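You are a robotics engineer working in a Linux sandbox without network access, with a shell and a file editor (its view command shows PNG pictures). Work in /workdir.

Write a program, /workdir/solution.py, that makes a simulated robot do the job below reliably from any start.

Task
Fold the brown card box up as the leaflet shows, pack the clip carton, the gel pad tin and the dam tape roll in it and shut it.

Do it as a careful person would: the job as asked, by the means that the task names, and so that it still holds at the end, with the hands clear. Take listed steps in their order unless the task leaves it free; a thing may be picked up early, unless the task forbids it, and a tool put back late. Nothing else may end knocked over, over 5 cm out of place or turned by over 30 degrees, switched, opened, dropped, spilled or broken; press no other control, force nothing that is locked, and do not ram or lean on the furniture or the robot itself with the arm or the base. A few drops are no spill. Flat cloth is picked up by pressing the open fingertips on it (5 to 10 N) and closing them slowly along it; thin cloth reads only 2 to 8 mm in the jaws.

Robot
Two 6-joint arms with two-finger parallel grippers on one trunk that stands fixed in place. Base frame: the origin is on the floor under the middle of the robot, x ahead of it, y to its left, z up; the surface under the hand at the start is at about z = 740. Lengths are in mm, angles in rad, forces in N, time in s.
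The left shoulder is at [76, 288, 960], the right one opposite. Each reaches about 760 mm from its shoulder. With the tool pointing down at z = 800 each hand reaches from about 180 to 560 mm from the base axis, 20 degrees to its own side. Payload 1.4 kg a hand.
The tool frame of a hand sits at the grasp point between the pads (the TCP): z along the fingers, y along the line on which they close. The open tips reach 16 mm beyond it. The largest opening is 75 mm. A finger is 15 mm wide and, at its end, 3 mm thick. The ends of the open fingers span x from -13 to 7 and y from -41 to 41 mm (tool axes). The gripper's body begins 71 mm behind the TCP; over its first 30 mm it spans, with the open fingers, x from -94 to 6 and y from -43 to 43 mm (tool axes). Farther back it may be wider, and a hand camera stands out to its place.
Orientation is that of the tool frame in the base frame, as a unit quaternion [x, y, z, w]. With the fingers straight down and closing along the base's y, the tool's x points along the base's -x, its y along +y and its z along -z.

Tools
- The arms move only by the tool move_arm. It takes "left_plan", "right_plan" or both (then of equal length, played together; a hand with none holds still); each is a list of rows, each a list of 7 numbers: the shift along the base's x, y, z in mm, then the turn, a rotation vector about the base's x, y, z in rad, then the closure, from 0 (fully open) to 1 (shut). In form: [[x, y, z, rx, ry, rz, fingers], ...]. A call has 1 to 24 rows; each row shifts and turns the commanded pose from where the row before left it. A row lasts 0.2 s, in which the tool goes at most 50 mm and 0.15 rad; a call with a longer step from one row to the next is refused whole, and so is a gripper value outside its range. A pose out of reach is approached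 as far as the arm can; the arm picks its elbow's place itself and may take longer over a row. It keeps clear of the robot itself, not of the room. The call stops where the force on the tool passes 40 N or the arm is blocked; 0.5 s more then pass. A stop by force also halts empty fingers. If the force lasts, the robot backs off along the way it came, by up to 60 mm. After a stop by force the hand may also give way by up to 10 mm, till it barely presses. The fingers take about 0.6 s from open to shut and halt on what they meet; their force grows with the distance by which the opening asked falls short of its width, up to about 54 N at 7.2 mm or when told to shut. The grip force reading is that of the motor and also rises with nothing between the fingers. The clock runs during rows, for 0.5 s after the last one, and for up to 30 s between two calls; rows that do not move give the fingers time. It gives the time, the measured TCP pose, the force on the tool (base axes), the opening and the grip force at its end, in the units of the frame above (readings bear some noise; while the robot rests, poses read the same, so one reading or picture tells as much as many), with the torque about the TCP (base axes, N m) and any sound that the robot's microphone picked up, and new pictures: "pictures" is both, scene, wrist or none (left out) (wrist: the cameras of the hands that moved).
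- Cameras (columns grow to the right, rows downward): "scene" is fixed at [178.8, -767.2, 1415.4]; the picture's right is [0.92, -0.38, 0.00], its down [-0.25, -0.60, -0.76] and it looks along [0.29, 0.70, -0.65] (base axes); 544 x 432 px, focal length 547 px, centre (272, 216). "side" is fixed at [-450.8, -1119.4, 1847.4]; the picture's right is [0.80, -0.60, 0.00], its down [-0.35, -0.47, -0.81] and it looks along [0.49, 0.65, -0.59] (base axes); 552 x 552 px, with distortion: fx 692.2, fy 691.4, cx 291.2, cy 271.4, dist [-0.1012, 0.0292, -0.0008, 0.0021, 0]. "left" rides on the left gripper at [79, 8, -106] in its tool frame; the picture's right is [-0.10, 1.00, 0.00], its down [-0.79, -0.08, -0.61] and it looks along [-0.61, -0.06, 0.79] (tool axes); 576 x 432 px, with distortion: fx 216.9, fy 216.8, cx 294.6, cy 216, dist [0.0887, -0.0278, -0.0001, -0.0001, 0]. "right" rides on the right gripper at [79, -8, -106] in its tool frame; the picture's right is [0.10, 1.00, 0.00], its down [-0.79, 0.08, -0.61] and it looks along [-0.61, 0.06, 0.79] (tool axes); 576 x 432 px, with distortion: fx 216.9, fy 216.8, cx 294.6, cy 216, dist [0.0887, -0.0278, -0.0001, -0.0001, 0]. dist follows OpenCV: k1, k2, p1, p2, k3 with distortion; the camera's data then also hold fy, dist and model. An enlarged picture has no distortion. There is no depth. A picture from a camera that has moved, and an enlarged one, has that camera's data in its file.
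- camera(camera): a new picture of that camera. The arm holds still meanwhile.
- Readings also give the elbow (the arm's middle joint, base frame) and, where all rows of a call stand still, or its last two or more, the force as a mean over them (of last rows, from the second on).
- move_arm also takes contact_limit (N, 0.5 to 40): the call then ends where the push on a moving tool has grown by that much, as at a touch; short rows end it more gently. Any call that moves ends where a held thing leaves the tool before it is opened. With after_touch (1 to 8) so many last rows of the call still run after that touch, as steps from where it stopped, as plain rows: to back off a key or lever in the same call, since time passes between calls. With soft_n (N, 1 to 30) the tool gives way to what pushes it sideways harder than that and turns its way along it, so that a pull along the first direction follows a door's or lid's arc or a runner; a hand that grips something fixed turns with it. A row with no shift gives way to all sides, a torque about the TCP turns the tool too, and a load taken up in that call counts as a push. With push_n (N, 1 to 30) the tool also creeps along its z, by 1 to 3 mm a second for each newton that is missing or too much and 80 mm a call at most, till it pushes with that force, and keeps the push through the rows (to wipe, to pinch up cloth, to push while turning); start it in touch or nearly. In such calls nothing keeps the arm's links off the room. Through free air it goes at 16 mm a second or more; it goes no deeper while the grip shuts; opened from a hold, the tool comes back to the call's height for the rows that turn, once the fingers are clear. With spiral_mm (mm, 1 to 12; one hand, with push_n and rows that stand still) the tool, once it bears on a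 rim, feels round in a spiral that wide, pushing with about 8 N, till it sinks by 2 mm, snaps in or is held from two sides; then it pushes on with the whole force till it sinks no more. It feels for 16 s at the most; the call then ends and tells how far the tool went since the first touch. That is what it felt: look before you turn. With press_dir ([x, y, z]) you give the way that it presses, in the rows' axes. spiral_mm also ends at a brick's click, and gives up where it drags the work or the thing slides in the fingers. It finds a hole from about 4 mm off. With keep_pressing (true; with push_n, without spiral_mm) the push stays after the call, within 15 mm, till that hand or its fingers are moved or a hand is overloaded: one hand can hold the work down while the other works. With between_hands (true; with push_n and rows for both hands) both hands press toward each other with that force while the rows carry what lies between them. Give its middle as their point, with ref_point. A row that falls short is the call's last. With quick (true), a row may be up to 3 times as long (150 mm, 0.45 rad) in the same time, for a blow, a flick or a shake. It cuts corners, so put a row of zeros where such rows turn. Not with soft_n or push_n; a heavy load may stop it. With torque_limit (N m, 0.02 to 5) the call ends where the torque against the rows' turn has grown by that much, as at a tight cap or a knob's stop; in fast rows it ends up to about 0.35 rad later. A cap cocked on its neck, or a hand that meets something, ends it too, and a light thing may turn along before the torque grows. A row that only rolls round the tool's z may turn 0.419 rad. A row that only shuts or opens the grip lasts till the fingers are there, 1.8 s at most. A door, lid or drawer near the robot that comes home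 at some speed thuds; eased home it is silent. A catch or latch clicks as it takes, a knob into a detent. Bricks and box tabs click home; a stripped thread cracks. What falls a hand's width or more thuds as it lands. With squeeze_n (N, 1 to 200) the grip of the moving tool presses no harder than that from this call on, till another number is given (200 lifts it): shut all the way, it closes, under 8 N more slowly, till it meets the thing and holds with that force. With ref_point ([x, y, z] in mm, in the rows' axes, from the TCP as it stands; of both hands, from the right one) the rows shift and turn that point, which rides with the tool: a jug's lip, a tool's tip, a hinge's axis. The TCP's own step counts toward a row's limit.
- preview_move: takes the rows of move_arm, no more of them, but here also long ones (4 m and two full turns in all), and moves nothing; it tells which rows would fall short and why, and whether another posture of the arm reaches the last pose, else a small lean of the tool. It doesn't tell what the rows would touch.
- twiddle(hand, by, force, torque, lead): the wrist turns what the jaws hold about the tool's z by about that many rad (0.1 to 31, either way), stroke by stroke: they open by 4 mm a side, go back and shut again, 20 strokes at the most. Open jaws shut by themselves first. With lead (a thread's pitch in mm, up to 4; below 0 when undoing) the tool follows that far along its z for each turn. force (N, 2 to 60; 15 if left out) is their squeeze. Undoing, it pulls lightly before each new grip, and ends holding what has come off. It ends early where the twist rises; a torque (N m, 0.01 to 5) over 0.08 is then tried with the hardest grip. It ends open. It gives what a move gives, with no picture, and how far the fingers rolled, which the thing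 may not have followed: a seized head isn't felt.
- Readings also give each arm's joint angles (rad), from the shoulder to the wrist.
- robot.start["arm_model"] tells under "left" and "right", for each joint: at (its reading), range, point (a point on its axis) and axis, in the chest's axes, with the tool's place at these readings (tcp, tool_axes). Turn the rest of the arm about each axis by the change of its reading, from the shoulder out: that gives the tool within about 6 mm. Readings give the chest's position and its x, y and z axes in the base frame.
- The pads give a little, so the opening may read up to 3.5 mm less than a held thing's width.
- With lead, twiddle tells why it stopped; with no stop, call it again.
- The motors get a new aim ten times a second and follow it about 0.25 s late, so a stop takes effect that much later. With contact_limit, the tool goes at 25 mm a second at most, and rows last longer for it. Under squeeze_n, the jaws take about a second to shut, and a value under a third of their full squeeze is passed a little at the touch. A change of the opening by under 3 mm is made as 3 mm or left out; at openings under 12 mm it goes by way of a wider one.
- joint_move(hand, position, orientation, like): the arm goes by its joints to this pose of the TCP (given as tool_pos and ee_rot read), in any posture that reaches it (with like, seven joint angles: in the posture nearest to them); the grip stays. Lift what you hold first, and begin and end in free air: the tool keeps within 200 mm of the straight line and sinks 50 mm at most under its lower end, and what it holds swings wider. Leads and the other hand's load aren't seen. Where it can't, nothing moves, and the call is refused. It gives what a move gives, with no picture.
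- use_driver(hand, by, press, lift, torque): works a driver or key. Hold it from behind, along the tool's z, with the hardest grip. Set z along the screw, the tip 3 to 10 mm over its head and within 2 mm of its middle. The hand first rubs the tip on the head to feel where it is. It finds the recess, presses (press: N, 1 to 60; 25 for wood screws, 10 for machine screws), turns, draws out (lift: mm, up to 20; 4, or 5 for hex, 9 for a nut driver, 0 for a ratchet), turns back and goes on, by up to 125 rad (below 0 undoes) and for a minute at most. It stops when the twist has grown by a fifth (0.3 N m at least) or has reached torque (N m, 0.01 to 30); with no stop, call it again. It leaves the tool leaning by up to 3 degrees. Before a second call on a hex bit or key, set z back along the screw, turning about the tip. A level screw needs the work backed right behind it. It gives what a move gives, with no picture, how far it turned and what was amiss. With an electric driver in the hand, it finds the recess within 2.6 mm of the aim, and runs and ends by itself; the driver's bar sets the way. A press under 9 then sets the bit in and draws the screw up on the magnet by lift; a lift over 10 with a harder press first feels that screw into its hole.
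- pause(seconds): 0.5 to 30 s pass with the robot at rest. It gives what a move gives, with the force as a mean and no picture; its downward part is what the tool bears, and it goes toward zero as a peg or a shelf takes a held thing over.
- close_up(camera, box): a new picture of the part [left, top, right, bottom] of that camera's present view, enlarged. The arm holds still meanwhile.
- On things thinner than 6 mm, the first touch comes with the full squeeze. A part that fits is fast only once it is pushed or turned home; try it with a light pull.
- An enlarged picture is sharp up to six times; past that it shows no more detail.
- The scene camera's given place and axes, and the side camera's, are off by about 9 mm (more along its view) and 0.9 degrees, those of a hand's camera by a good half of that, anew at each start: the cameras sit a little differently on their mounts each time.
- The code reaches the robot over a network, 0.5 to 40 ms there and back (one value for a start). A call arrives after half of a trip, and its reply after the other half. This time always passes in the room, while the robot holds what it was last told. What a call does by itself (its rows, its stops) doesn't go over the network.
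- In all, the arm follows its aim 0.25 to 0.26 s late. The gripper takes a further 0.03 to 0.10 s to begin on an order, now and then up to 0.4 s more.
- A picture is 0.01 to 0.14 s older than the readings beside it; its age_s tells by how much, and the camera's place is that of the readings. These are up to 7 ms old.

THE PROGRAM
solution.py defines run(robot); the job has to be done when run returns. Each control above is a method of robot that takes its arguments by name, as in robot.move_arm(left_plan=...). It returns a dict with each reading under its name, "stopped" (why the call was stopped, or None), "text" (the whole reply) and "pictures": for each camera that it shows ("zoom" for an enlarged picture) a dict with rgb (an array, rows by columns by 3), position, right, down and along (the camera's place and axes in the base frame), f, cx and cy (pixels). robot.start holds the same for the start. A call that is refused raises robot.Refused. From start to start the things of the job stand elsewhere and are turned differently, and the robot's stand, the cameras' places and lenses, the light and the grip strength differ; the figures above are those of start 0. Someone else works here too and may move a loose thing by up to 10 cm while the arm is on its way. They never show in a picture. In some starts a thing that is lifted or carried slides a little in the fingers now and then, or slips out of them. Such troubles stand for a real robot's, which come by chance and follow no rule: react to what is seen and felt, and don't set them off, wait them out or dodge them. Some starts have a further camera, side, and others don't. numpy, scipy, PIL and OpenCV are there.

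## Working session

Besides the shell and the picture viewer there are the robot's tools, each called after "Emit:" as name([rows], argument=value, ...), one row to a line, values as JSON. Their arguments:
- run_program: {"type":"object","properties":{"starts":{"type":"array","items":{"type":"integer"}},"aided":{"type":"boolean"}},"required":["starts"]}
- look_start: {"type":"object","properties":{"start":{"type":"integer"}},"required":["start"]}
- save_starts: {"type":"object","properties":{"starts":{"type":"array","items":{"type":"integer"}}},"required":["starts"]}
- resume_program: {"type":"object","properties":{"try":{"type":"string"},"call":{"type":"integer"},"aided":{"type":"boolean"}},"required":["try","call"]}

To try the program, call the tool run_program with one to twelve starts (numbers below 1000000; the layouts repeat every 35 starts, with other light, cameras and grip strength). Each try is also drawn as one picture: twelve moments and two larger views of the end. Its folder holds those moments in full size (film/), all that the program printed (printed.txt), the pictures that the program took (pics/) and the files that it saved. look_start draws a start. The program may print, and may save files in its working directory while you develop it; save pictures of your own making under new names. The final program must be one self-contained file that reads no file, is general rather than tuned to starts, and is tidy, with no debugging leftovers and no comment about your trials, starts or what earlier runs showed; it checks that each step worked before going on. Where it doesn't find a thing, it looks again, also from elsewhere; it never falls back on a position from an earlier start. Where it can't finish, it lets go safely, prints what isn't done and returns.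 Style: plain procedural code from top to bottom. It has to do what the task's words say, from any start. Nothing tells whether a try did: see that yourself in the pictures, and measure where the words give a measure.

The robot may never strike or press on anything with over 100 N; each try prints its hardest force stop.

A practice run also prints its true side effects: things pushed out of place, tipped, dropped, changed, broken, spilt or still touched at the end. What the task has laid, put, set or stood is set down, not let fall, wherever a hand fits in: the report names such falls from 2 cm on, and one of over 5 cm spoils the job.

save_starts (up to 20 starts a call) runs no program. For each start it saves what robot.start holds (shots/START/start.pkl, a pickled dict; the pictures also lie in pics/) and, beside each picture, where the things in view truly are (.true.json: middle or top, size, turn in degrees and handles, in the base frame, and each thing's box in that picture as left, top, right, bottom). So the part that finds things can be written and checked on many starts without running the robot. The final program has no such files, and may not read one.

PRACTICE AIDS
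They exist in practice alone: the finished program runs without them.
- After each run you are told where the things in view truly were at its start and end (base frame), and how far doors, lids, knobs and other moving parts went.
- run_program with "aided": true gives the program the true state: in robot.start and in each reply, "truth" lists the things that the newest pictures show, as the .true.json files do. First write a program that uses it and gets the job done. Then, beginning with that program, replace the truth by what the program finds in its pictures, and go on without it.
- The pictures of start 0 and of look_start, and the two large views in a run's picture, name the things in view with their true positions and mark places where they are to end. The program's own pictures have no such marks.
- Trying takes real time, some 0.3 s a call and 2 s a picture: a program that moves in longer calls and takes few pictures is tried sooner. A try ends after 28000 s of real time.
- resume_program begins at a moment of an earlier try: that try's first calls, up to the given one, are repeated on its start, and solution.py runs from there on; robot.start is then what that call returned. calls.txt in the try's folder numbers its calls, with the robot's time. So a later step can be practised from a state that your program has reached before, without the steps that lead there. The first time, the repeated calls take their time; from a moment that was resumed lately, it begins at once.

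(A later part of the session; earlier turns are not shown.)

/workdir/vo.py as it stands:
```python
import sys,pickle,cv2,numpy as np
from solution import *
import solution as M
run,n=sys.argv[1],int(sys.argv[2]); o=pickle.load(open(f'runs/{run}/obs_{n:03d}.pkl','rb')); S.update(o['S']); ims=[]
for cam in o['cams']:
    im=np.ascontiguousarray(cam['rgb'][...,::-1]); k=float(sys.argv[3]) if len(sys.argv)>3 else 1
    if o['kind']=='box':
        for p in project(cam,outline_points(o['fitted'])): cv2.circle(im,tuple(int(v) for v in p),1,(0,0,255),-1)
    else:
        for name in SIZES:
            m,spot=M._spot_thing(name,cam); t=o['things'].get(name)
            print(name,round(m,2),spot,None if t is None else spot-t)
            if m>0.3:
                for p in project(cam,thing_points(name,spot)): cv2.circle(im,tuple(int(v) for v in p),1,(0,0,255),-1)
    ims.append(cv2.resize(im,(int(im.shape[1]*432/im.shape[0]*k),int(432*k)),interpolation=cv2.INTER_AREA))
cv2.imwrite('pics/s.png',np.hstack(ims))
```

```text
truly, parts that move: brown card box left side turns from 90 (shut) to 0 (open) degrees: 0 at the start, 0 to 139.7 on the way, 90.6 at the end; brown card box left back ear turns from 90 (shut) to 0 (open) degrees: 0 at the start, -10.7 to 153.3 on the way, 89.5 at the end; brown card box left front ear turns from 90 (shut) to 0 (open) degrees: -0 at the start, -10.7 to 153.6 on the way, 89.6 at the end; brown card box right side turns from 90 (shut) to 0 (open) degrees: 0 at the start, 0 to 139.3 on the way, 89.3 at the end; brown card box right front ear turns from 90 (shut) to 0 (open) degrees: -0 at the start, -9.8 to 153.7 on the way, 89.6 at the end; brown card box back wall turns from 90 (shut) to 0 (open) degrees: -0 at the start, -0.7 to 90.5 on the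 way, 87.4 at the end; brown card box left lid wing turns from 90 (shut) to 0 (open) degrees: 0 at the start, 0 to 150 on the way, 88.2 at the end; brown card box right back ear turns from 90 (shut) to 0 (open) degrees: 0 at the start, -9.8 to 150.8 on the way, 89.4 at the end
['The box is folded, packed and shut.'] drawn back 0

start 74: the program ran to its end; ended at 1298 s after 466 calls; force stops 0; side effects: none; picture: runs/089_start74/film.png
truly, at the start (base frame, mm): brown card box middle [457.0, 44.0, 741.0], turned -97.0 degrees; clip carton middle [474.0, -180.0, 750.0], turned 127.0 degrees; brown card box inside top [459.0, 44.0, 743.0], turned -97.0 degrees; gel pad tin middle [388.0, -222.0, 749.0], turned 89.0 degrees; dam tape roll middle [564.0, 239.0, 749.0], turned 42.0 degrees; brown card box inner wall middle [309.0, 62.0, 741.0], turned to -0.0 degrees (shut 90.0, open 0.0); brown card box left front ear middle [377.0, 166.0, 741.0], turned to -0.0 degrees (shut 90.0, open 0.0); brown card box wall top middle [337.0, 59.0, 741.0], turned to -0.0 degrees (shut 90.0, open 0.0); brown card box front wall middle [364.0, 56.0, 741.0], turned to -0.0 degrees (shut 90.0, open 0.0); brown card box right front ear middle [350.0, -54.0, 741.0], turned to -0.0 degrees (shut 90.0, open 0.0); brown card box left side middle [471.0, 155.0, 741.0], turned to 0.0 degrees (shut 90.0, open 0.0); brown card box right side middle [444.0, -66.0, 741.0], turned to 0.0 degrees (shut 90.0, open 0.0); brown card box left back ear middle [563.0, 143.0, 741.0], turned to 0.0 degrees (shut 90.0, open 0.0); brown card box back wall middle [551.0, 33.0, 741.0], turned to -0.0 degrees (shut 90.0, open 0.0); brown card box right back ear middle [537.0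, -77.0, 741.0], turned to 0.0 degrees (shut 90.0, open 0.0); brown card box left lid wing middle [653.0, 122.0, 741.0], turned to 0.0 degrees (shut 90.0, open 0.0)
truly, at the end (base frame, mm): brown card box middle [391.0, -33.0, 741.0], turned 0.0 degrees; clip carton middle [436.0, -31.0, 753.0], turned -90.0 degrees; brown card box inside top [391.0, -31.0, 743.0], turned 0.0 degrees; gel pad tin middle [383.0, -11.0, 752.0], turned 133.0 degrees; dam tape roll middle [345.0, -49.0, 752.0], turned 46.0 degrees; brown card box left front ear middle [334.0, -98.0, 765.0], turned to 89.6 degrees (shut 90.0, open 0.0); brown card box wall top middle [390.0, -99.0, 791.0], turned to 88.9 degrees (shut 90.0, open 0.0); brown card box front wall middle [390.0, -102.0, 766.0], turned to 89.4 degrees (shut 90.0, open 0.0); brown card box inner wall middle [391.0, -95.0, 767.0], turned to 90.3 degrees (shut 90.0, open 0.0); brown card box lid flap middle [391.0, -90.0, 769.0], turned to 86.6 degrees (shut 90.0, open 0.0); brown card box right front ear middle [448.0, -99.0, 766.0], turned to 89.6 degrees (shut 90.0, open 0.0); brown card box left back ear middle [333.0, 34.0, 765.0], turned to 89.5 degrees (shut 90.0, open 0.0); brown card box left side middle [305.0, -32.0, 766.0], turned to 91.2 degrees (shut 90.0, open 0.0); brown card box back wall middle [391.0, 37.0, 766.0], turned to 87.4 degrees (shut 90.0, open 0.0); brown card box left lid wing middle [309.0, -28.0, 771.0], turned to 89.8 degrees (shut 90.0, open 0.0); brown card box lid middle [391.0, -26.0, 790.0], turned to 93.1 degrees (shut 90.0, open 0.0)
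truly, parts that move: brown card box inner wall turns from 90 (shut) to 0 (open) degrees: -0 at the start, -0 to 109.9 on the way, 90.3 at the end; brown card box left front ear turns from 90 (shut) to 0 (open) degrees: -0 at the start, -6.3 to 153.7 on the way, 89.6 at the end; brown card box wall top turns from 90 (shut) to 0 (open) degrees: -0 at the start, -0.4 to 97.9 on the way, 88.9 at the end; brown card box front wall turns from 90 (shut) to 0 (open) degrees: -0 at the start, -2.9 to 90.7 on the way, 89.4 at the end; brown card box right front ear turns from 90 (shut) to 0 (open) degrees: -0 at the start, -9.9 to 154.5 on the way, 89.6 at the end; brown card box left side turns from 90 (shut) to 0 (open) degrees: 0 at the start, 0 to 137.6 on the way, 91.2 at the end; brown card box right side turns from 90 (shut) to 0 (open) degrees: 0 at the start, -0.1 to 139.3 on the way, 89.3 at the end; brown card box left back ear turns from 90 (shut) to 0 (open) degrees: 0 at the start, -6.3 to 153.2 on the way, 89.5 at the end
['The box is folded, packed and shut.'] drawn back 1

start 75: the program ran to its end; ended at 1225 s after 440 calls; force stops 0; side effects: none; picture: runs/089_start75/film.png
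truly, at the start (base frame, mm): brown card box middle [402.0, 100.0, 741.0], turned -120.0 degrees; clip carton middle [648.0, -156.0, 750.0], turned -27.0 degrees; brown card box inside top [404.0, 99.0, 743.0], turned -120.0 degrees; gel pad tin middle [537.0, -195.0, 749.0], turned -24.0 degrees; dam tape roll middle [524.0, 415.0, 749.0], turned -78.0 degrees; brown card box front wall middle [321.0, 147.0, 741.0], turned to -0.0 degrees (shut 90.0, open 0.0); brown card box wall top middle [297.0, 161.0, 741.0], turned to -0.0 degrees (shut 90.0, open 0.0); brown card box left front ear middle [376.0, 244.0, 741.0], turned to -0.0 degrees (shut 90.0, open 0.0); brown card box inner wall middle [273.0, 175.0, 741.0], turned to -0.0 degrees (shut 90.0, open 0.0); brown card box left side middle [458.0, 196.0, 741.0], turned to -0.0 degrees (shut 90.0, open 0.0); brown card box right front ear middle [265.0, 52.0, 741.0], turned to -0.0 degrees (shut 90.0, open 0.0); brown card box right side middle [347.0, 4.0, 741.0], turned to 0.0 degrees (shut 90.0, open 0.0); brown card box back wall middle [484.0, 53.0, 741.0], turned to -0.0 degrees (shut 90.0, open 0.0); brown card box left back ear middle [539.0, 150.0, 741.0], turned to 0.0 degrees (shut 90.0, open 0.0); brown card box right back ear middle [427.0, -42.0, 741.0], turned to 0.0 degrees (shut 90.0, open 0.0); brown card box lid middle [560.0, 9.0, 741.0], turned to -0.0 degrees (shut 90.0, open 0.0)
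truly, at the end (base frame, mm): brown card box middle [380.0, -35.0, 741.0], turned -3.0 degrees; clip carton middle [426.0, -32.0, 753.0], turned 89.0 degrees; brown card box inside top [380.0, -33.0, 743.0], turned -3.0 degrees; gel pad tin middle [371.0, -6.0, 752.0], turned -25.0 degrees; dam tape roll middle [335.0, -51.0, 752.0], turned -153.0 degrees; brown card box left front ear middle [320.0, -98.0, 766.0], turned to 89.6 degrees (shut 90.0, open 0.0); brown card box wall top middle [377.0, -101.0, 791.0], turned to 89.7 degrees (shut 90.0, open 0.0); brown card box front wall middle [377.0, -104.0, 766.0], turned to 89.4 degrees (shut 90.0, open 0.0); brown card box inner wall middle [378.0, -97.0, 766.0], turned to 89.5 degrees (shut 90.0, open 0.0); brown card box lid flap middle [378.0, -92.0, 765.0], turned to 84.8 degrees (shut 90.0, open 0.0); brown card box right front ear middle [435.0, -103.0, 766.0], turned to 89.6 degrees (shut 90.0, open 0.0); brown card box left side middle [294.0, -31.0, 766.0], turned to 89.7 degrees (shut 90.0, open 0.0); brown card box left back ear middle [324.0, 34.0, 766.0], turned to 89.4 degrees (shut 90.0, open 0.0); brown card box left lid wing middle [298.0, -26.0, 769.0], turned to 88.9 degrees (shut 90.0, open 0.0); brown card box lid middle [381.0, -28.0, 788.0], turned to 94.9 degrees (shut 90.0, open 0.0); brown card box back wall middle [384.0, 35.0, 766.0], turned to 87.6 degrees (shut 90.0, open 0.0)
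truly, parts that move: brown card box front wall turns from 90 (shut) to 0 (open) degrees: -0 at the start, -1.3 to 90.8 on the way, 89.4 at the end; brown card box wall top turns from 90 (shut) to 0 (open) degrees: -0 at the start, -0.4 to 98.2 on the way, 89.7 at the end; brown card box left front ear turns from 90 (shut) to 0 (open) degrees: -0 at the start, -8.6 to 153.7 on the way, 89.6 at the end; brown card box inner wall turns from 90 (shut) to 0 (open) degrees: -0 at the start, -0 to 110.9 on the way, 89.5 at the end; brown card box left side turns from 90 (shut) to 0 (open) degrees: -0 at the start, -0 to 138.7 on the way, 89.7 at the end; brown card box right front ear turns from 90 (shut) to 0 (open) degrees: -0 at the start, -16.1 to 152.6 on the way, 89.6 at the end; brown card box right side turns from 90 (shut) to 0 (open) degrees: 0 at the start, 0 to 142 on the way, 89.7 at the end; brown card box back wall turns from 90 (shut) to 0 (open) degrees: -0 at the start, -1.2 to 90.5 on the way, 87.6 at the end
['The box is folded, packed and shut.'] drawn back 1

start 76: the program ran to its end; ended at 1219 s after 441 calls; force stops 0; side effects: none; picture: runs/089_start76/film.png
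truly, at the start (base frame, mm): brown card box middle [500.0, -35.0, 741.0], turned -135.0 degrees; clip carton middle [419.0, -306.0, 750.0], turned 60.0 degrees; brown card box inside top [501.0, -36.0, 743.0], turned -135.0 degrees; gel pad tin middle [429.0, -201.0, 749.0], turned -110.0 degrees; dam tape roll middle [456.0, 244.0, 749.0], turned -59.0 degrees; brown card box inner wall middle [395.0, 71.0, 741.0], turned to 0.0 degrees (shut 90.0, open 0.0); brown card box wall top middle [414.0, 51.0, 741.0], turned to -0.0 degrees (shut 90.0, open 0.0); brown card box front wall middle [434.0, 31.0, 741.0], turned to -0.0 degrees (shut 90.0, open 0.0); brown card box right front ear middle [354.0, -46.0, 741.0], turned to -0.0 degrees (shut 90.0, open 0.0); brown card box right side middle [421.0, -113.0, 741.0], turned to -0.0 degrees (shut 90.0, open 0.0); brown card box right back ear middle [487.0, -180.0, 741.0], turned to 0.0 degrees (shut 90.0, open 0.0); brown card box left front ear middle [512.0, 110.0, 741.0], turned to -0.0 degrees (shut 90.0, open 0.0); brown card box right lid wing middle [559.0, -237.0, 741.0], turned to 0.0 degrees (shut 90.0, open 0.0); brown card box left side middle [579.0, 43.0, 741.0], turned to -0.0 degrees (shut 90.0, open 0.0); brown card box back wall middle [566.0, -102.0, 741.0], turned to -0.0 degrees (shut 90.0, open 0.0); brown card box lid middle [628.0, -165.0, 741.0], turned to -0.0 degrees (shut 90.0, open 0.0)
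truly, at the end (base frame, mm): brown card box middle [386.0, -28.0, 741.0], turned -2.0 degrees; clip carton middle [431.0, -30.0, 753.0], turned 88.0 degrees; brown card box inside top [386.0, -27.0, 743.0], turned -2.0 degrees; dam tape roll middle [340.0, -48.0, 752.0], turned -61.0 degrees; brown card box left front ear middle [327.0, -92.0, 766.0], turned to 89.6 degrees (shut 90.0, open 0.0); brown card box wall top middle [384.0, -94.0, 791.0], turned to 90.3 degrees (shut 90.0, open 0.0); brown card box front wall middle [384.0, -98.0, 766.0], turned to 89.4 degrees (shut 90.0, open 0.0); brown card box inner wall middle [384.0, -91.0, 766.0], turned to 88.9 degrees (shut 90.0, open 0.0); brown card box lid flap middle [385.0, -86.0, 765.0], turned to 84.9 degrees (shut 90.0, open 0.0); brown card box right front ear middle [442.0, -96.0, 766.0], turned to 89.6 degrees (shut 90.0, open 0.0); brown card box left back ear middle [330.0, 39.0, 766.0], turned to 89.5 degrees (shut 90.0, open 0.0); brown card box left side middle [300.0, -26.0, 766.0], turned to 90.8 degrees (shut 90.0, open 0.0); brown card box left lid wing middle [304.0, -21.0, 769.0], turned to 89.0 degrees (shut 90.0, open 0.0); brown card box back wall middle [388.0, 42.0, 766.0], turned to 87.6 degrees (shut 90.0, open 0.0); brown card box lid middle [387.0, -21.0, 788.0], turned to 94.8 degrees (shut 90.0, open 0.0); brown card box right back ear middle [447.0, 36.0, 766.0], turned to 89.4 degrees (shut 90.0, open 0.0)
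truly, parts that move: brown card box inner wall turns from 90 (shut) to 0 (open) degrees: 0 at the start, 0 to 108.7 on the way, 88.9 at the end; brown card box wall top turns from 90 (shut) to 0 (open) degrees: -0 at the start, -0.5 to 98.2 on the way, 90.3 at the end; brown card box front wall turns from 90 (shut) to 0 (open) degrees: -0 at the start, -1.3 to 90.9 on the way, 89.4 at the end; brown card box right front ear turns from 90 (shut) to 0 (open) degrees: -0 at the start, -10.5 to 154.3 on the way, 89.6 at the end; brown card box right side turns from 90 (shut) to 0 (open) degrees: -0 at the start, -0 to 139.6 on the way, 89.7 at the end; brown card box right back ear turns from 90 (shut) to 0 (open) degrees: 0 at the start, -10.5 to 153.5 on the way, 89.4 at the end; brown card box left front ear turns from 90 (shut) to 0 (open) degrees: -0 at the start, -11.1 to 153.7 on the way, 89.6 at the end; brown card box right lid wing turns from 90 (shut) to 0 (open) degrees: 0 at the start, -0.1 to 150.7 on the way, 89.2 at the end
['The box is folded, packed and shut.'] drawn back 0

start 77: the program ran to its end; ended at 1224 s after 439 calls; force stops 0; side effects: none; picture: runs/089_start77/film.png
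truly, at the start (base frame, mm): brown card box middle [429.0, 87.0, 741.0], turned -108.0 degrees; clip carton middle [501.0, -139.0, 750.0], turned 42.0 degrees; brown card box inside top [431.0, 86.0, 743.0], turned -108.0 degrees; gel pad tin middle [424.0, -242.0, 749.0], turned -121.0 degrees; dam tape roll middle [474.0, 362.0, 749.0], turned 108.0 degrees; brown card box wall top middle [314.0, 125.0, 741.0], turned to -0.0 degrees (shut 90.0, open 0.0); brown card box inner wall middle [287.0, 133.0, 741.0], turned to -0.0 degrees (shut 90.0, open 0.0); brown card box front wall middle [340.0, 116.0, 741.0], turned to -0.0 degrees (shut 90.0, open 0.0); brown card box right front ear middle [304.0, 11.0, 741.0], turned to -0.0 degrees (shut 90.0, open 0.0); brown card box right side middle [395.0, -19.0, 741.0], turned to 0.0 degrees (shut 90.0, open 0.0); brown card box left front ear middle [373.0, 222.0, 741.0], turned to -0.0 degrees (shut 90.0, open 0.0); brown card box right back ear middle [483.0, -48.0, 741.0], turned to 0.0 degrees (shut 90.0, open 0.0); brown card box left side middle [464.0, 192.0, 741.0], turned to 0.0 degrees (shut 90.0, open 0.0); brown card box back wall middle [518.0, 58.0, 741.0], turned to -0.0 degrees (shut 90.0, open 0.0); brown card box left back ear middle [552.0, 163.0, 741.0], turned to 0.0 degrees (shut 90.0, open 0.0); brown card box right lid wing middle [574.0, -66.0, 741.0], turned to 0.0 degrees (shut 90.0, open 0.0)
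truly, at the end (base frame, mm): brown card box middle [378.0, -28.0, 741.0], turned -3.0 degrees; clip carton middle [423.0, -27.0, 753.0], turned 87.0 degrees; brown card box inside top [378.0, -27.0, 743.0], turned -3.0 degrees; dam tape roll middle [332.0, -46.0, 752.0], turned 103.0 degrees; brown card box wall top middle [375.0, -94.0, 790.0], turned to 90.6 degrees (shut 90.0, open 0.0); brown card box left front ear middle [318.0, -91.0, 766.0], turned to 89.6 degrees (shut 90.0, open 0.0); brown card box front wall middle [374.0, -98.0, 766.0], turned to 89.4 degrees (shut 90.0, open 0.0); brown card box inner wall middle [375.0, -90.0, 766.0], turned to 88.6 degrees (shut 90.0, open 0.0); brown card box lid flap middle [375.0, -86.0, 764.0], turned to 84.4 degrees (shut 90.0, open 0.0); brown card box right front ear middle [432.0, -97.0, 766.0], turned to 89.6 degrees (shut 90.0, open 0.0); brown card box left back ear middle [323.0, 41.0, 766.0], turned to 89.8 degrees (shut 90.0, open 0.0); brown card box left side middle [292.0, -23.0, 766.0], turned to 90.4 degrees (shut 90.0, open 0.0); brown card box left lid wing middle [296.0, -19.0, 769.0], turned to 89.0 degrees (shut 90.0, open 0.0); brown card box back wall middle [382.0, 42.0, 766.0], turned to 87.6 degrees (shut 90.0, open 0.0); brown card box lid middle [379.0, -21.0, 787.0], turned to 95.3 degrees (shut 90.0, open 0.0); brown card box right back ear middle [441.0, 34.0, 766.0], turned to 89.8 degrees (shut 90.0, open 0.0)
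truly, parts that move: brown card box wall top turns from 90 (shut) to 0 (open) degrees: -0 at the start, -0.3 to 98.9 on the way, 90.6 at the end; brown card box inner wall turns from 90 (shut) to 0 (open) degrees: -0 at the start, -0 to 110.3 on the way, 88.6 at the end; brown card box front wall turns from 90 (shut) to 0 (open) degrees: -0 at the start, -1.5 to 91 on the way, 89.4 at the end; brown card box right front ear turns from 90 (shut) to 0 (open) degrees: -0 at the start, -12.6 to 152.7 on the way, 89.6 at the end; brown card box right side turns from 90 (shut) to 0 (open) degrees: 0 at the start, 0 to 140.6 on the way, 89.8 at the end; brown card box left front ear turns from 90 (shut) to 0 (open) degrees: -0 at the start, -10.1 to 153.8 on the way, 89.6 at the end; brown card box right back ear turns from 90 (shut) to 0 (open) degrees: 0 at the start, -12.5 to 154.1 on the way, 89.8 at the end; brown card box left side turns from 90 (shut) to 0 (open) degrees: 0 at the start, 0 to 139.4 on the way, 90.4 at the end
['The box is folded, packed and shut.'] drawn back 1

start 78: the program ran to its end; ended at 1177 s after 431 calls; force stops 0; side effects: none; picture: runs/089_start78/film.png
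truly, at the start (base frame, mm): brown card box middle [404.0, 41.0, 741.0], turned -71.0 degrees; clip carton middle [456.0, -155.0, 750.0], turned -144.0 degrees; brown card box inside top [405.0, 42.0, 743.0], turned -71.0 degrees; gel pad tin middle [574.0, -188.0, 749.0], turned -108.0 degrees; dam tape roll middle [463.0, 340.0, 749.0], turned 59.0 degrees; brown card box left side middle [367.0, 146.0, 741.0], turned to -0.0 degrees (shut 90.0, open 0.0); brown card box left front ear middle [278.0, 115.0, 741.0], turned to -0.0 degrees (shut 90.0, open 0.0); brown card box left back ear middle [456.0, 177.0, 741.0], turned to 0.0 degrees (shut 90.0, open 0.0); brown card box front wall middle [315.0, 11.0, 741.0], turned to -0.0 degrees (shut 90.0, open 0.0); brown card box back wall middle [492.0, 72.0, 741.0], turned to -0.0 degrees (shut 90.0, open 0.0); brown card box wall top middle [289.0, 2.0, 741.0], turned to -0.0 degrees (shut 90.0, open 0.0); brown card box left lid wing middle [546.0, 197.0, 741.0], turned to 0.0 degrees (shut 90.0, open 0.0); brown card box inner wall middle [263.0, -7.0, 741.0], turned to 0.0 degrees (shut 90.0, open 0.0); brown card box lid middle [576.0, 101.0, 741.0], turned to -0.0 degrees (shut 90.0, open 0.0); brown card box right side middle [440.0, -64.0, 741.0], turned to -0.0 degrees (shut 90.0, open 0.0); brown card box right front ear middle [350.0, -95.0, 741.0], turned to -0.0 degrees (shut 90.0, open 0.0)
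truly, at the end (base frame, mm): brown card box middle [384.0, -24.0, 741.0], turned -1.0 degrees; clip carton middle [427.0, -22.0, 753.0], turned -91.0 degrees; brown card box inside top [384.0, -22.0, 743.0], turned -1.0 degrees; gel pad tin middle [375.0, 0.0, 752.0], turned -167.0 degrees; dam tape roll middle [336.0, -38.0, 752.0], turned 60.0 degrees; brown card box left front ear middle [325.0, -89.0, 766.0], turned to 89.6 degrees (shut 90.0, open 0.0); brown card box wall top middle [383.0, -90.0, 791.0], turned to 88.7 degrees (shut 90.0, open 0.0); brown card box front wall middle [383.0, -94.0, 766.0], turned to 89.4 degrees (shut 90.0, open 0.0); brown card box inner wall middle [383.0, -86.0, 767.0], turned to 90.5 degrees (shut 90.0, open 0.0); brown card box lid flap middle [383.0, -82.0, 770.0], turned to 86.7 degrees (shut 90.0, open 0.0); brown card box right front ear middle [440.0, -91.0, 766.0], turned to 89.6 degrees (shut 90.0, open 0.0); brown card box left back ear middle [326.0, 43.0, 766.0], turned to 89.4 degrees (shut 90.0, open 0.0); brown card box back wall middle [385.0, 46.0, 766.0], turned to 87.4 degrees (shut 90.0, open 0.0); brown card box left side middle [297.0, -23.0, 766.0], turned to 89.3 degrees (shut 90.0, open 0.0); brown card box left lid wing middle [301.0, -18.0, 772.0], turned to 88.5 degrees (shut 90.0, open 0.0); brown card box lid middle [384.0, -17.0, 790.0], turned to 92.9 degrees (shut 90.0, open 0.0)
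truly, parts that move: brown card box left side turns from 90 (shut) to 0 (open) degrees: -0 at the start, -0 to 139.2 on the way, 89.3 at the end; brown card box left front ear turns from 90 (shut) to 0 (open) degrees: -0 at the start, -9.7 to 153.7 on the way, 89.6 at the end; brown card box left back ear turns from 90 (shut) to 0 (open) degrees: 0 at the start, -9.7 to 154.3 on the way, 89.4 at the end; brown card box front wall turns from 90 (shut) to 0 (open) degrees: -0 at the start, -1.2 to 90.7 on the way, 89.4 at the end; brown card box back wall turns from 90 (shut) to 0 (open) degrees: -0 at the start, -1.9 to 90.5 on the way, 87.4 at the end; brown card box wall top turns from 90 (shut) to 0 (open) degrees: -0 at the start, -0.4 to 93.1 on the way, 88.7 at the end; brown card box left lid wing turns from 90 (shut) to 0 (open) degrees: 0 at the start, 0 to 150.4 on the way, 88.5 at the end; brown card box inner wall turns from 90 (shut) to 0 (open) degrees: 0 at the start, 0 to 109.9 on the way, 90.5 at the end
['The box is folded, packed and shut.'] drawn back 0

start 79: the program ran to its end; ended at 1263 s after 457 calls; force stops 0; side effects: none; picture: runs/089_start79/film.png
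truly, at the start (base frame, mm): brown card box middle [475.0, -27.0, 741.0], turned -26.0 degrees; clip carton middle [362.0, -280.0, 750.0], turned -78.0 degrees; brown card box inside top [476.0, -26.0, 743.0], turned -26.0 degrees; gel pad tin middle [541.0, -247.0, 749.0], turned -145.0 degrees; dam tape roll middle [461.0, 353.0, 749.0], turned -136.0 degrees; brown card box inner wall middle [410.0, -161.0, 741.0], turned to 0.0 degrees (shut 90.0, open 0.0); brown card box wall top middle [422.0, -136.0, 741.0], turned to -0.0 degrees (shut 90.0, open 0.0); brown card box front wall middle [434.0, -111.0, 741.0], turned to -0.0 degrees (shut 90.0, open 0.0); brown card box left front ear middle [334.0, -63.0, 741.0], turned to -0.0 degrees (shut 90.0, open 0.0); brown card box left side middle [375.0, 22.0, 741.0], turned to -0.0 degrees (shut 90.0, open 0.0); brown card box left back ear middle [417.0, 106.0, 741.0], turned to 0.0 degrees (shut 90.0, open 0.0); brown card box right front ear middle [533.0, -161.0, 741.0], turned to -0.0 degrees (shut 90.0, open 0.0); brown card box left lid wing middle [467.0, 183.0, 741.0], turned to 0.0 degrees (shut 90.0, open 0.0); brown card box back wall middle [517.0, 57.0, 741.0], turned to -0.0 degrees (shut 90.0, open 0.0); brown card box right side middle [575.0, -76.0, 741.0], turned to -0.0 degrees (shut 90.0, open 0.0); brown card box lid middle [556.0, 137.0, 741.0], turned to -0.0 degrees (shut 90.0, open 0.0)
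truly, at the end (base frame, mm): brown card box middle [379.0, -28.0, 741.0], turned -1.0 degrees; brown card box inside top [379.0, -26.0, 743.0], turned -1.0 degrees; gel pad tin middle [370.0, -5.0, 752.0], turned -112.0 degrees; dam tape roll middle [334.0, -48.0, 752.0], turned -136.0 degrees; brown card box left front ear middle [321.0, -93.0, 765.0], turned to 89.6 degrees (shut 90.0, open 0.0); brown card box wall top middle [378.0, -94.0, 791.0], turned to 89.8 degrees (shut 90.0, open 0.0); brown card box front wall middle [378.0, -97.0, 766.0], turned to 89.4 degrees (shut 90.0, open 0.0); brown card box inner wall middle [378.0, -90.0, 766.0], turned to 89.4 degrees (shut 90.0, open 0.0); brown card box lid flap middle [378.0, -85.0, 765.0], turned to 85.1 degrees (shut 90.0, open 0.0); brown card box right front ear middle [436.0, -94.0, 766.0], turned to 89.6 degrees (shut 90.0, open 0.0); brown card box left back ear middle [321.0, 39.0, 765.0], turned to 89.7 degrees (shut 90.0, open 0.0); brown card box back wall middle [380.0, 43.0, 766.0], turned to 87.6 degrees (shut 90.0, open 0.0); brown card box left side middle [293.0, -27.0, 766.0], turned to 91.2 degrees (shut 90.0, open 0.0); brown card box left lid wing middle [297.0, -22.0, 770.0], turned to 89.3 degrees (shut 90.0, open 0.0); brown card box lid middle [379.0, -20.0, 788.0], turned to 94.6 degrees (shut 90.0, open 0.0); brown card box right back ear middle [439.0, 38.0, 766.0], turned to 89.7 degrees (shut 90.0, open 0.0)
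truly, parts that move: brown card box inner wall turns from 90 (shut) to 0 (open) degrees: 0 at the start, 0 to 108.7 on the way, 89.4 at the end; brown card box wall top turns from 90 (shut) to 0 (open) degrees: -0 at the start, -0.4 to 98.1 on the way, 89.8 at the end; brown card box front wall turns from 90 (shut) to 0 (open) degrees: -0 at the start, -1.5 to 90.7 on the way, 89.4 at the end; brown card box left front ear turns from 90 (shut) to 0 (open) degrees: -0 at the start, -8.9 to 153.9 on the way, 89.6 at the end; brown card box left side turns from 90 (shut) to 0 (open) degrees: -0 at the start, -0 to 138.8 on the way, 91.2 at the end; brown card box left back ear turns from 90 (shut) to 0 (open) degrees: 0 at the start, -8.8 to 153.4 on the way, 89.7 at the end; brown card box right front ear turns from 90 (shut) to 0 (open) degrees: -0 at the start, -12.6 to 153.6 on the way, 89.6 at the end; brown card box left lid wing turns from 90 (shut) to 0 (open) degrees: 0 at the start, 0 to 150.7 on the way, 89.3 at the end
['The box is folded, packed and shut.'] drawn back 1

start 80: the program ran to its end; ended at 1179 s after 428 calls; force stops 0; side effects: none; picture: runs/089_start80/film.png
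truly, at the start (base frame, mm): brown card box middle [294.0, 112.0, 741.0], turned -95.0 degrees; clip carton middle [276.0, -170.0, 750.0], turned 13.0 degrees; brown card box inside top [296.0, 112.0, 743.0], turned -95.0 degrees; gel pad tin middle [395.0, -113.0, 749.0], turned -55.0 degrees; dam tape roll middle [415.0, 322.0, 749.0], turned -111.0 degrees; brown card box left side middle [303.0, 223.0, 741.0], turned to 0.0 degrees (shut 90.0, open 0.0); brown card box left back ear middle [396.0, 215.0, 741.0], turned to 0.0 degrees (shut 90.0, open 0.0); brown card box back wall middle [387.0, 104.0, 741.0], turned to -0.0 degrees (shut 90.0, open 0.0); brown card box right side middle [285.0, 1.0, 741.0], turned to 0.0 degrees (shut 90.0, open 0.0); brown card box left lid wing middle [487.0, 197.0, 741.0], turned to 0.0 degrees (shut 90.0, open 0.0); brown card box left front ear middle [208.0, 230.0, 741.0], turned to -0.0 degrees (shut 90.0, open 0.0); brown card box lid middle [476.0, 97.0, 741.0], turned to -0.0 degrees (shut 90.0, open 0.0); brown card box right front ear middle [190.0, 9.0, 741.0], turned to -0.0 degrees (shut 90.0, open 0.0); brown card box front wall middle [200.0, 119.0, 741.0], turned to -0.0 degrees (shut 90.0, open 0.0); brown card box right back ear middle [378.0, -6.0, 741.0], turned to 0.0 degrees (shut 90.0, open 0.0); brown card box wall top middle [173.0, 122.0, 741.0], turned to -0.0 degrees (shut 90.0, open 0.0)
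truly, at the end (base frame, mm): brown card box middle [386.0, -28.0, 741.0], turned 0.0 degrees; clip carton middle [431.0, -28.0, 753.0], turned 90.0 degrees; brown card box inside top [386.0, -26.0, 743.0], turned 0.0 degrees; gel pad tin middle [375.0, -1.0, 752.0], turned -70.0 degrees; dam tape roll middle [339.0, -47.0, 752.0], turned -112.0 degrees; brown card box left front ear middle [328.0, -94.0, 766.0], turned to 89.6 degrees (shut 90.0, open 0.0); brown card box wall top middle [386.0, -94.0, 791.0], turned to 89.7 degrees (shut 90.0, open 0.0); brown card box front wall middle [386.0, -97.0, 766.0], turned to 89.4 degrees (shut 90.0, open 0.0); brown card box inner wall middle [386.0, -90.0, 766.0], turned to 89.4 degrees (shut 90.0, open 0.0); brown card box lid flap middle [386.0, -86.0, 769.0], turned to 86.5 degrees (shut 90.0, open 0.0); brown card box right front ear middle [443.0, -94.0, 766.0], turned to 89.6 degrees (shut 90.0, open 0.0); brown card box left back ear middle [327.0, 38.0, 766.0], turned to 89.4 degrees (shut 90.0, open 0.0); brown card box back wall middle [386.0, 42.0, 766.0], turned to 87.4 degrees (shut 90.0, open 0.0); brown card box left side middle [299.0, -28.0, 766.0], turned to 89.3 degrees (shut 90.0, open 0.0); brown card box left lid wing middle [304.0, -23.0, 771.0], turned to 88.4 degrees (shut 90.0, open 0.0); brown card box lid middle [386.0, -21.0, 790.0], turned to 93.2 degrees (shut 90.0, open 0.0)
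truly, parts that move: brown card box left side turns from 90 (shut) to 0 (open) degrees: 0 at the start, 0 to 140.4 on the way, 89.3 at the end; brown card box left back ear turns from 90 (shut) to 0 (open) degrees: 0 at the start, -12.2 to 153.8 on the way, 89.4 at the end; brown card box back wall turns from 90 (shut) to 0 (open) degrees: -0 at the start, -1 to 90.5 on the way, 87.4 at the end; brown card box right side turns from 90 (shut) to 0 (open) degrees: 0 at the start, 0 to 140.3 on the way, 89.3 at the end; brown card box left lid wing turns from 90 (shut) to 0 (open) degrees: 0 at the start, 0 to 150 on the way, 88.4 at the end; brown card box left front ear turns from 90 (shut) to 0 (open) degrees: -0 at the start, -12.2 to 154 on the way, 89.6 at the end; brown card box lid turns from 90 (shut) to 0 (open) degrees: -0 at the start, -0.9 to 93.2 on the way, 93.2 at the end; brown card box right front ear turns from 90 (shut) to 0 (open) degrees: -0 at the start, -11.9 to 152.6 on the way, 89.6 at the end
['The box is folded, packed and shut.'] drawn back 0

start 82: the program ran to its end; ended at 1213 s after 444 calls; force stops 1, the hardest at 40 N; side effects: none; picture: runs/089_start82/film.png
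truly, at the start (base frame, mm): brown card box middle [316.0, -39.0, 741.0], turned -86.0 degrees; clip carton middle [433.0, -305.0, 750.0], turned 31.0 degrees; brown card box inside top [318.0, -39.0, 743.0], turned -86.0 degrees; gel pad tin middle [323.0, -341.0, 749.0], turned -97.0 degrees; dam tape roll middle [405.0, 160.0, 749.0], turned -166.0 degrees; brown card box right side middle [324.0, -150.0, 741.0], turned to 0.0 degrees (shut 90.0, open 0.0); brown card box left side middle [308.0, 72.0, 741.0], turned to 0.0 degrees (shut 90.0, open 0.0); brown card box left front ear middle [214.0, 65.0, 741.0], turned to -0.0 degrees (shut 90.0, open 0.0); brown card box right back ear middle [417.0, -143.0, 741.0], turned to 0.0 degrees (shut 90.0, open 0.0); brown card box front wall middle [223.0, -46.0, 741.0], turned to -0.0 degrees (shut 90.0, open 0.0); brown card box right front ear middle [229.0, -157.0, 741.0], turned to -0.0 degrees (shut 90.0, open 0.0); brown card box wall top middle [195.0, -48.0, 741.0], turned to -0.0 degrees (shut 90.0, open 0.0); brown card box inner wall middle [168.0, -50.0, 741.0], turned to -0.0 degrees (shut 90.0, open 0.0); brown card box left back ear middle [401.0, 78.0, 741.0], turned to 0.0 degrees (shut 90.0, open 0.0); brown card box back wall middle [410.0, -33.0, 741.0], turned to -0.0 degrees (shut 90.0, open 0.0); brown card box right lid wing middle [508.0, -126.0, 741.0], turned to 0.0 degrees (shut 90.0, open 0.0)
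truly, at the end (base frame, mm): brown card box middle [380.0, -41.0, 741.0], turned -3.0 degrees; clip carton middle [427.0, -41.0, 753.0], turned 86.0 degrees; brown card box inside top [380.0, -39.0, 743.0], turned -3.0 degrees; gel pad tin middle [370.0, -14.0, 752.0], turned -100.0 degrees; dam tape roll middle [332.0, -57.0, 752.0], turned -167.0 degrees; brown card box wall top middle [376.0, -107.0, 791.0], turned to 89.6 degrees (shut 90.0, open 0.0); brown card box left front ear middle [319.0, -103.0, 766.0], turned to 89.6 degrees (shut 90.0, open 0.0); brown card box front wall middle [376.0, -110.0, 766.0], turned to 89.4 degrees (shut 90.0, open 0.0); brown card box inner wall middle [376.0, -103.0, 766.0], turned to 89.5 degrees (shut 90.0, open 0.0); brown card box lid flap middle [376.0, -99.0, 764.0], turned to 84.3 degrees (shut 90.0, open 0.0); brown card box right front ear middle [433.0, -110.0, 766.0], turned to 89.6 degrees (shut 90.0, open 0.0); brown card box left side middle [294.0, -36.0, 766.0], turned to 90.6 degrees (shut 90.0, open 0.0); brown card box left lid wing middle [298.0, -31.0, 769.0], turned to 89.0 degrees (shut 90.0, open 0.0); brown card box lid middle [380.0, -34.0, 787.0], turned to 95.3 degrees (shut 90.0, open 0.0); brown card box left back ear middle [325.0, 28.0, 766.0], turned to 89.5 degrees (shut 90.0, open 0.0); brown card box back wall middle [384.0, 29.0, 766.0], turned to 87.6 degrees (shut 90.0, open 0.0)
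truly, parts that move: brown card box right side turns from 90 (shut) to 0 (open) degrees: 0 at the start, 0 to 139.9 on the way, 89.8 at the end; brown card box left side turns from 90 (shut) to 0 (open) degrees: 0 at the start, 0 to 139.2 on the way, 90.6 at the end; brown card box left front ear turns from 90 (shut) to 0 (open) degrees: -0 at the start, -9.6 to 153.8 on the way, 89.6 at the end; brown card box right back ear turns from 90 (shut) to 0 (open) degrees: 0 at the start, -11.1 to 153.5 on the way, 89.4 at the end; brown card box front wall turns from 90 (shut) to 0 (open) degrees: -0 at the start, -3.4 to 90.9 on the way, 89.4 at the end; brown card box right front ear turns from 90 (shut) to 0 (open) degrees: -0 at the start, -11.1 to 153.5 on the way, 89.6 at the end; brown card box wall top turns from 90 (shut) to 0 (open) degrees: -0 at the start, -0.4 to 98.4 on the way, 89.6 at the end; brown card box inner wall turns from 90 (shut) to 0 (open) degrees: -0 at the start, -0 to 109.6 on the way, 89.5 at the end
['The box is folded, packed and shut.'] drawn back 1

start 84: the program ran to its end; ended at 1394 s after 505 calls; force stops 0; side effects: none; picture: runs/089_start84/film.png
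truly, at the start (base frame, mm): brown card box middle [460.0, 130.0, 741.0], turned -118.0 degrees; clip carton middle [472.0, -173.0, 750.0], turned -13.0 degrees; brown card box inside top [461.0, 129.0, 743.0], turned -118.0 degrees; gel pad tin middle [486.0, -73.0, 749.0], turned -130.0 degrees; dam tape roll middle [595.0, 521.0, 749.0], turned 22.0 degrees; brown card box inner wall middle [328.0, 200.0, 741.0], turned to -0.0 degrees (shut 90.0, open 0.0); brown card box wall top middle [352.0, 187.0, 741.0], turned to -0.0 degrees (shut 90.0, open 0.0); brown card box front wall middle [377.0, 174.0, 741.0], turned to -0.0 degrees (shut 90.0, open 0.0); brown card box left front ear middle [428.0, 273.0, 741.0], turned to -0.0 degrees (shut 90.0, open 0.0); brown card box right front ear middle [324.0, 77.0, 741.0], turned to -0.0 degrees (shut 90.0, open 0.0); brown card box left side middle [512.0, 228.0, 741.0], turned to 0.0 degrees (shut 90.0, open 0.0); brown card box right side middle [407.0, 32.0, 741.0], turned to 0.0 degrees (shut 90.0, open 0.0); brown card box back wall middle [542.0, 86.0, 741.0], turned to -0.0 degrees (shut 90.0, open 0.0); brown card box left back ear middle [594.0, 184.0, 741.0], turned to 0.0 degrees (shut 90.0, open 0.0); brown card box right back ear middle [490.0, -12.0, 741.0], turned to 0.0 degrees (shut 90.0, open 0.0)
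truly, at the end (base frame, mm): brown card box middle [387.0, -76.0, 741.0], turned -18.0 degrees; clip carton middle [432.0, -84.0, 753.0], turned 72.0 degrees; brown card box inside top [387.0, -75.0, 743.0], turned -18.0 degrees; gel pad tin middle [384.0, -46.0, 752.0], turned -161.0 degrees; dam tape roll middle [334.0, -77.0, 752.0], turned -116.0 degrees; brown card box wall top middle [366.0, -139.0, 790.0], turned to 90.8 degrees (shut 90.0, open 0.0); brown card box front wall middle [365.0, -142.0, 766.0], turned to 89.4 degrees (shut 90.0, open 0.0); brown card box inner wall middle [368.0, -135.0, 766.0], turned to 88.4 degrees (shut 90.0, open 0.0); brown card box left front ear middle [312.0, -121.0, 766.0], turned to 89.6 degrees (shut 90.0, open 0.0); brown card box right front ear middle [421.0, -157.0, 766.0], turned to 89.6 degrees (shut 90.0, open 0.0); brown card box left lid wing middle [338.0, 42.0, 847.0], turned to 88.4 degrees (shut 90.0, open 0.0); brown card box left side middle [305.0, -50.0, 766.0], turned to 90.5 degrees (shut 90.0, open 0.0); brown card box right side middle [469.0, -103.0, 766.0], turned to 89.4 degrees (shut 90.0, open 0.0); brown card box lid flap middle [420.0, 28.0, 909.0], turned to 83.9 degrees (shut 90.0, open 0.0); brown card box lid middle [422.0, 33.0, 841.0], turned to 30.1 degrees (shut 90.0, open 0.0); brown card box left back ear middle [351.0, 4.0, 766.0], turned to 90.1 degrees (shut 90.0, open 0.0)
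truly, parts that move: brown card box inner wall turns from 90 (shut) to 0 (open) degrees: -0 at the start, -0 to 108.9 on the way, 88.4 at the end; brown card box wall top turns from 90 (shut) to 0 (open) degrees: -0 at the start, -0.1 to 94.8 on the way, 90.8 at the end; brown card box front wall turns from 90 (shut) to 0 (open) degrees: -0 at the start, -1.7 to 90.7 on the way, 89.4 at the end; brown card box left front ear turns from 90 (shut) to 0 (open) degrees: -0 at the start, -9.2 to 154 on the way, 89.6 at the end; brown card box right front ear turns from 90 (shut) to 0 (open) degrees: -0 at the start, -13.1 to 154.5 on the way, 89.6 at the end; brown card box left side turns from 90 (shut) to 0 (open) degrees: 0 at the start, 0 to 139 on the way, 90.5 at the end; brown card box right side turns from 90 (shut) to 0 (open) degrees: 0 at the start, 0 to 140.9 on the way, 89.4 at the end; brown card box back wall turns from 90 (shut) to 0 (open) degrees: -0 at the start, -0.9 to 90.5 on the way, 48 at the end
['Giving up, as the box is not to be made out. Not done: shutting the lid'] drawn back 3
```

```bash
cd /workdir; python sm.py 089 | cut -c1-170; awk '/^> [0-9]+ shut_lid/,0' runs/089_start84/log.txt | head -50 | cut -c1-170
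```

```text
== 089_start70 27 steps; last: shut_lid lid | seen #44 0.77 386 -28 -1.0 bw=87 lid=90 lf=87 | err 0.2 0.8 -0.2
  51 slide_blank [338. 0. -90: seen #7 0.08 363 12 -94.3  | err -40.4 121.4 -45.5
  The box is folded, packed and shut.
== 089_start71 31 steps; last: shut_lid lid | seen #51 0.83 381 -33 -1.0 bw=88 lid=94 lf=88 | err 1.8 0.6 0.2
  STOP 74 slide_blank:1053 None ["right hand out of reach, approached as far as the arm can: row 5 (row 5: the arm would meet the robot's body; short by
  STOP 77 back_off:733 None ["right hand out of reach, approached as far as the arm can: row 7 (row 7: the arm would meet the robot's body; short by 17.
  STOP 85 slide_blank:1055 stopped in row 12 (right hand): the force on the tool passed its limit at 40 N 
  STOP 98 slide_blank:1060 stopped in row 3 (left hand): the force on the tool passed its limit at 40 N 
  92 slide_blank [338. 0. -90: seen #11 0.02 482 -11 124.5  | err 28.6 -79.3 -58.4
  108 slide_blank [338. 0. -90: seen #13 0.09 343 -16 -85.8  | err -36.0 -109.5 43.2
  STOP 129 slide_blank:1060 stopped in row 3 (right hand): the arm was blocked (hand on something outside)
  122 slide_blank [338. 0. -90: seen #15 0.06 381 106 -130.3  | err 23.6 79.6 -32.0
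  The box is folded, packed and shut.
== 089_start73 25 steps; last: shut_lid lid | seen #41 0.79 381 -25 -0.2 bw=87 lid=89 lf=88 | err 1.8 0.2 1.0 lid:89(93)
  hover #2 0.97 carton [ 370.5 -283.5  740.   161. ] err 8 -1 0
  hover #4 0.92 tin [ 458. -125.  740.    0.] err 6 4 0
  293 fold_wing left lid wing: seen #21 0.75 443 -141 6.3 bw=38 llw=89 | err 4.3 1.3 0.4 lf:0(-9)
  306 hold_front [ 400. -120. : seen #22 0.65 407 -122 17.8  | err 4.0 1.1 0.6 lf:0(-9)
  309 fold_wing right lid wing: seen #23 0.71 406 -120 17.8 bw=34 rlw=89 | err 4.5 1.3 0.9 lf:0(-9)
  hover #27 0.98 carton [ 404. -410.  740.  165.] err 9 -1 0
  hover #31 0.93 tin [ 511.  -407.5  740.     0. ] err 8 3 0
  The box is folded, packed and shut.
== 089_start74 29 steps; last: shut_lid lid | seen #46 0.76 387 -27 0.2 bw=87 lid=91 lf=88 | err 1.9 0.2 0.6
  Drawing back: the inner wall did not go down
  241 roll_front front wall: seen #20 0.81 416 43 1.7 fw=50 wt=57 iw=2 | err 0.6 0.3 0.5 iw:2(15)
  272 shift_by_side [415. 0. 0: seen #21 0.82 417 3 1.5  | err 0.4 1.2 0.7 iw:2(15)
  The box is folded, packed and shut.
== 089_start75 27 steps; last: shut_lid lid | seen #44 0.84 388 -33 -2.5 bw=88 lid=89 lf=88 | err 1.1 1.0 0.5 lid:89(95)
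  STOP 59 slide_blank:1055 stopped in row 18 (right hand): the arm was blocked (hand on something outside)
  55 slide_blank [338. 0. -90: seen #7 0.04 411 97 -123.9  | err 59.2 64.1 -21.7
  The box is folded, packed and shut.
== 089_start76 27 steps; last: shut_lid lid | seen #44 0.83 388 -30 -1.5 bw=87 lid=95 lf=88 | err 2.2 -0.9 0.2
  The box is folded, packed and shut.
== 089_start77 27 steps; last: shut_lid lid | seen #44 0.77 388 -29 -3.4 bw=87 lid=94 lf=88 | err 1.8 0.0 -0.2
  STOP 60 slide_blank:1055 stopped in row 18 (right hand): the arm was blocked (hand on something outside)
  56 slide_blank [338. 0. -90: seen #7 0.03 423 84 -111.3  | err 67.3 70.7 -16.1
  The box is folded, packed and shut.
== 089_start78 26 steps; last: shut_lid lid | seen #42 0.72 381 -23 -1.0 bw=87 lid=89 lf=87 llw=90 | err -0.3 0.6 -0.1
  The box is folded, packed and shut.
== 089_start79 27 steps; last: shut_lid lid | seen #45 0.84 381 -25 0.1 bw=87 lid=94 lf=88 rlw=90 | err 1.1 1.1 1.0
  Drawing back: the hand missed the gel pad tin
  again 50 set_aside gel pad tin after: found #5 +0 carton [ 404.5 -410.5  740.   105. ] err 5 -4 1; tin [ 585.5 -292.   740.     0. ] err 4 -1 0; rol
  hover #6 0.83 tin [ 588. -289.  740.    0.] err 7 2 0
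  69 slide_blank [338. 0. -90: seen #9 0.10 341 -13 -90.1  | err -9.0 16.9 -14.7
  hover #35 0.82 tin [ 512.  -409.5  740.     0. ] err 7 2 0
  The box is folded, packed and shut.
== 089_start80 26 steps; last: shut_lid lid | seen #43 0.81 381 -27 -0.6 bw=86 lid=92 lf=88 | err -0.3 -0.4 -0.6
  The box is folded, packed and shut.
== 089_start82 27 steps; last: shut_lid lid | seen #44 0.83 385 -39 -3.7 bw=88 lid=89 lf=88 | err 0.9 1.0 -0.4 lid:89(95)
  STOP 134 hold_down:1164 stopped in row 6 (left hand): the force on the tool passed its limit at 40 N 
  again 141 push_over right side after: seen #13 0.86 348 -2 -86.9  | err 0.6 1.1 -0.4
  309 hold_front [ 440. -150. : seen #23 0.61 439 -140 5.8 b=0 bw=42 | err 0.0 -4.0 -0.4
  The box is folded, packed and shut.
== 089_start84 28 steps; last: shut_lid lid | seen #52 0.17 236 185 -0.3 bw=51 lid=18 lf=35 | err -151.5 264.0 17.7 lid:18(30) lf:35(84)
  320 hold_front [ 440. -150. : seen #22 0.56 440 -137 5.4 b=0 | err 0.6 -4.8 -0.5
  Drawing back: the hand missed the gel pad tin
  again 417 carry gel pad tin after: found #36 +2 tin [ 461. -460.  740.    0.] err -1 -2 0
  Drawing back: the flap does not go into the box
  STOP 475 back_off:733 None ['left hand out of reach, approached as far as the arm can: row 11 (row 11: joint 4 at its end (1 is at the shoulder); shor
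  455 shut_lid lid: seen #47 0.09 396 -30 -4.5 bw=66 lid=54 lf=10 | err 7.8 49.3 13.4 lid:54(30) lf:10(84)
  455 shut_lid lid: seen #48 0.17 236 185 -0.4 bw=51 lid=18 lf=52 | err -151.5 264.0 17.5 bw:51(62) lid:18(30) lf:52(84)
  455 shut_lid lid: seen #49 0.12 401 -21 168.6 bw=77 lid=52 lf=10 | err 13.1 57.8 -173.4 bw:77(48) lid:52(30) lf:10(84)
  Drawing back: the box is not to be made out
  455 shut_lid lid: seen #50 0.05 111 624 -174.9 bw=25 lid=-0 lf=35 | err -276.9 703.2 -157.0 bw:25(48) lid:-0(30) lf:35(84)
  455 shut_lid lid: seen #51 0.11 405 -9 168.0 bw=64 lid=55 lf=50 | err 17.3 69.5 -174.0 bw:64(48) lid:55(30) lf:50(84)
  455 shut_lid lid: seen #52 0.17 236 185 -0.3 bw=51 lid=18 lf=35 | err -151.5 264.0 17.7 lid:18(30) lf:35(84)
  Giving up, as the box is not to be made out. Not done: shutting the lid
> 455 shut_lid lid t 1232
   1401 r -101 85 48 e -1 -2 -1 w0.0 F 0 0 -9 | 397 -23 741 0 0 bw=37 iw=88 llw=88 lf=67 rlw=89 wt=91
   1402 l -5 65 106 e -1 -1 -1 w71.3 F -1 0 -0 | bw=90 lid=5
   1405 l -16 66 101 e 2 -0 -3 w71.3 F -2 -0 -1 | lid=16
   1405 l -29 64 92 e 2 -2 -7 w71.3 F -2 -0 -2 | lid=33
   1405 l -38 65 84 e 3 -1 -6 w71.3 F -1 0 -2 | lid=47
   1405 l -44 65 76 e 5 -1 -4 w68.2 F -1 -0 -1 | lid=57
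   1410 l -44 65 76 e 5 -1 -4 w68.2 F -0 0 -2 | 
   1411 r -137 54 104 e -1 0 -3 w0.0 F 0 0 0 | 397 -25 741 -1 0 
   1414 r -117 54 89 e -1 0 -1 w0.0 l -46 65 77 e 2 -1 -4 w68.0 F 4 0 0 | lf=116
   1422 r -118 54 76 e 3 -0 -1 w0.0 l -57 68 79 e -4 2 6 w68.2 F 4 0 0 | 400 -35 741 -4 0 lid=54 lf=127
   1422 r -118 52 79 e 2 -2 -3 w0.0 l -65 69 79 e -9 3 14 w65.2 F 4 0 0 | 399 -41 741 -6 0 lf=137
   1422 r -118 52 80 e 2 -2 -4 w0.0 l -68 69 79 e -11 3 19 w65.2 F 4 0 0 | 399 -44 741 -6 0 lf=142
   1422 r -118 52 78 e 3 -2 -4 w0.0 l -69 69 78 e -11 3 24 w62.2 F 4 0 0 | 
   1422 r -118 52 76 e 2 -2 -5 w0.0 l -69 69 77 e -11 3 28 w62.0 F 4 0 0 | rlw=87
Drawing back: the flap does not go into the box
   STOP 475 back_off:733 None ['left hand out of reach, approached as far as the arm can: row 11 (row 11: joint 4 at its end (1 is at the shoulder); short by 9.0 mm and 0
  seen #47 0.09 396 -30 -4.5 bw=66 lid=54 lf=10 | err 7.8 49.3 13.4 lid:54(30) lf:10(84)
  seen #48 0.17 236 185 -0.4 bw=51 lid=18 lf=52 | err -151.5 264.0 17.5 bw:51(62) lid:18(30) lf:52(84)
  seen #49 0.12 401 -21 168.6 bw=77 lid=52 lf=10 | err 13.1 57.8 -173.4 bw:77(48) lid:52(30) lf:10(84)
Drawing back: the box is not to be made out
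  seen #50 0.05 111 624 -174.9 bw=25 lid=-0 lf=35 | err -276.9 703.2 -157.0 bw:25(48) lid:-0(30) lf:35(84)
  seen #51 0.11 405 -9 168.0 bw=64 lid=55 lf=50 | err 17.3 69.5 -174.0 bw:64(48) lid:55(30) lf:50(84)
  seen #52 0.17 236 185 -0.3 bw=51 lid=18 lf=35 | err -151.5 264.0 17.7 lid:18(30) lf:35(84)
Giving up, as the box is not to be made out. Not done: shutting the lid
```

```bash
cd /workdir && ls runs/089_start84/pics | grep scene | grep png | tail -6;  ls runs/086_start72/pics | grep scene | grep png | tail -5; cat runs/089_start84/pics/$(ls runs/089_start84/pics | grep scene | grep json | tail -1) | tr -d '\n ' | cut -c1-400; echo; python vo.py 089_start84 49 0.8
```

```text
532_scene.png
535_scene.png
538_scene.png
545_scene.png
548_scene.png
551_scene.png
537_scene.png
540_scene.png
547_scene.png
550_scene.png
553_scene.png
{"position":[568.1,-55.7,1890.5],"right":[0.9409,0.3386,0.0],"down":[0.3271,-0.9089,-0.2586],"along":[-0.0876,0.2433,-0.966],"f":456.1,"cx":272.0,"cy":216.0,"age_s":0.028}
```

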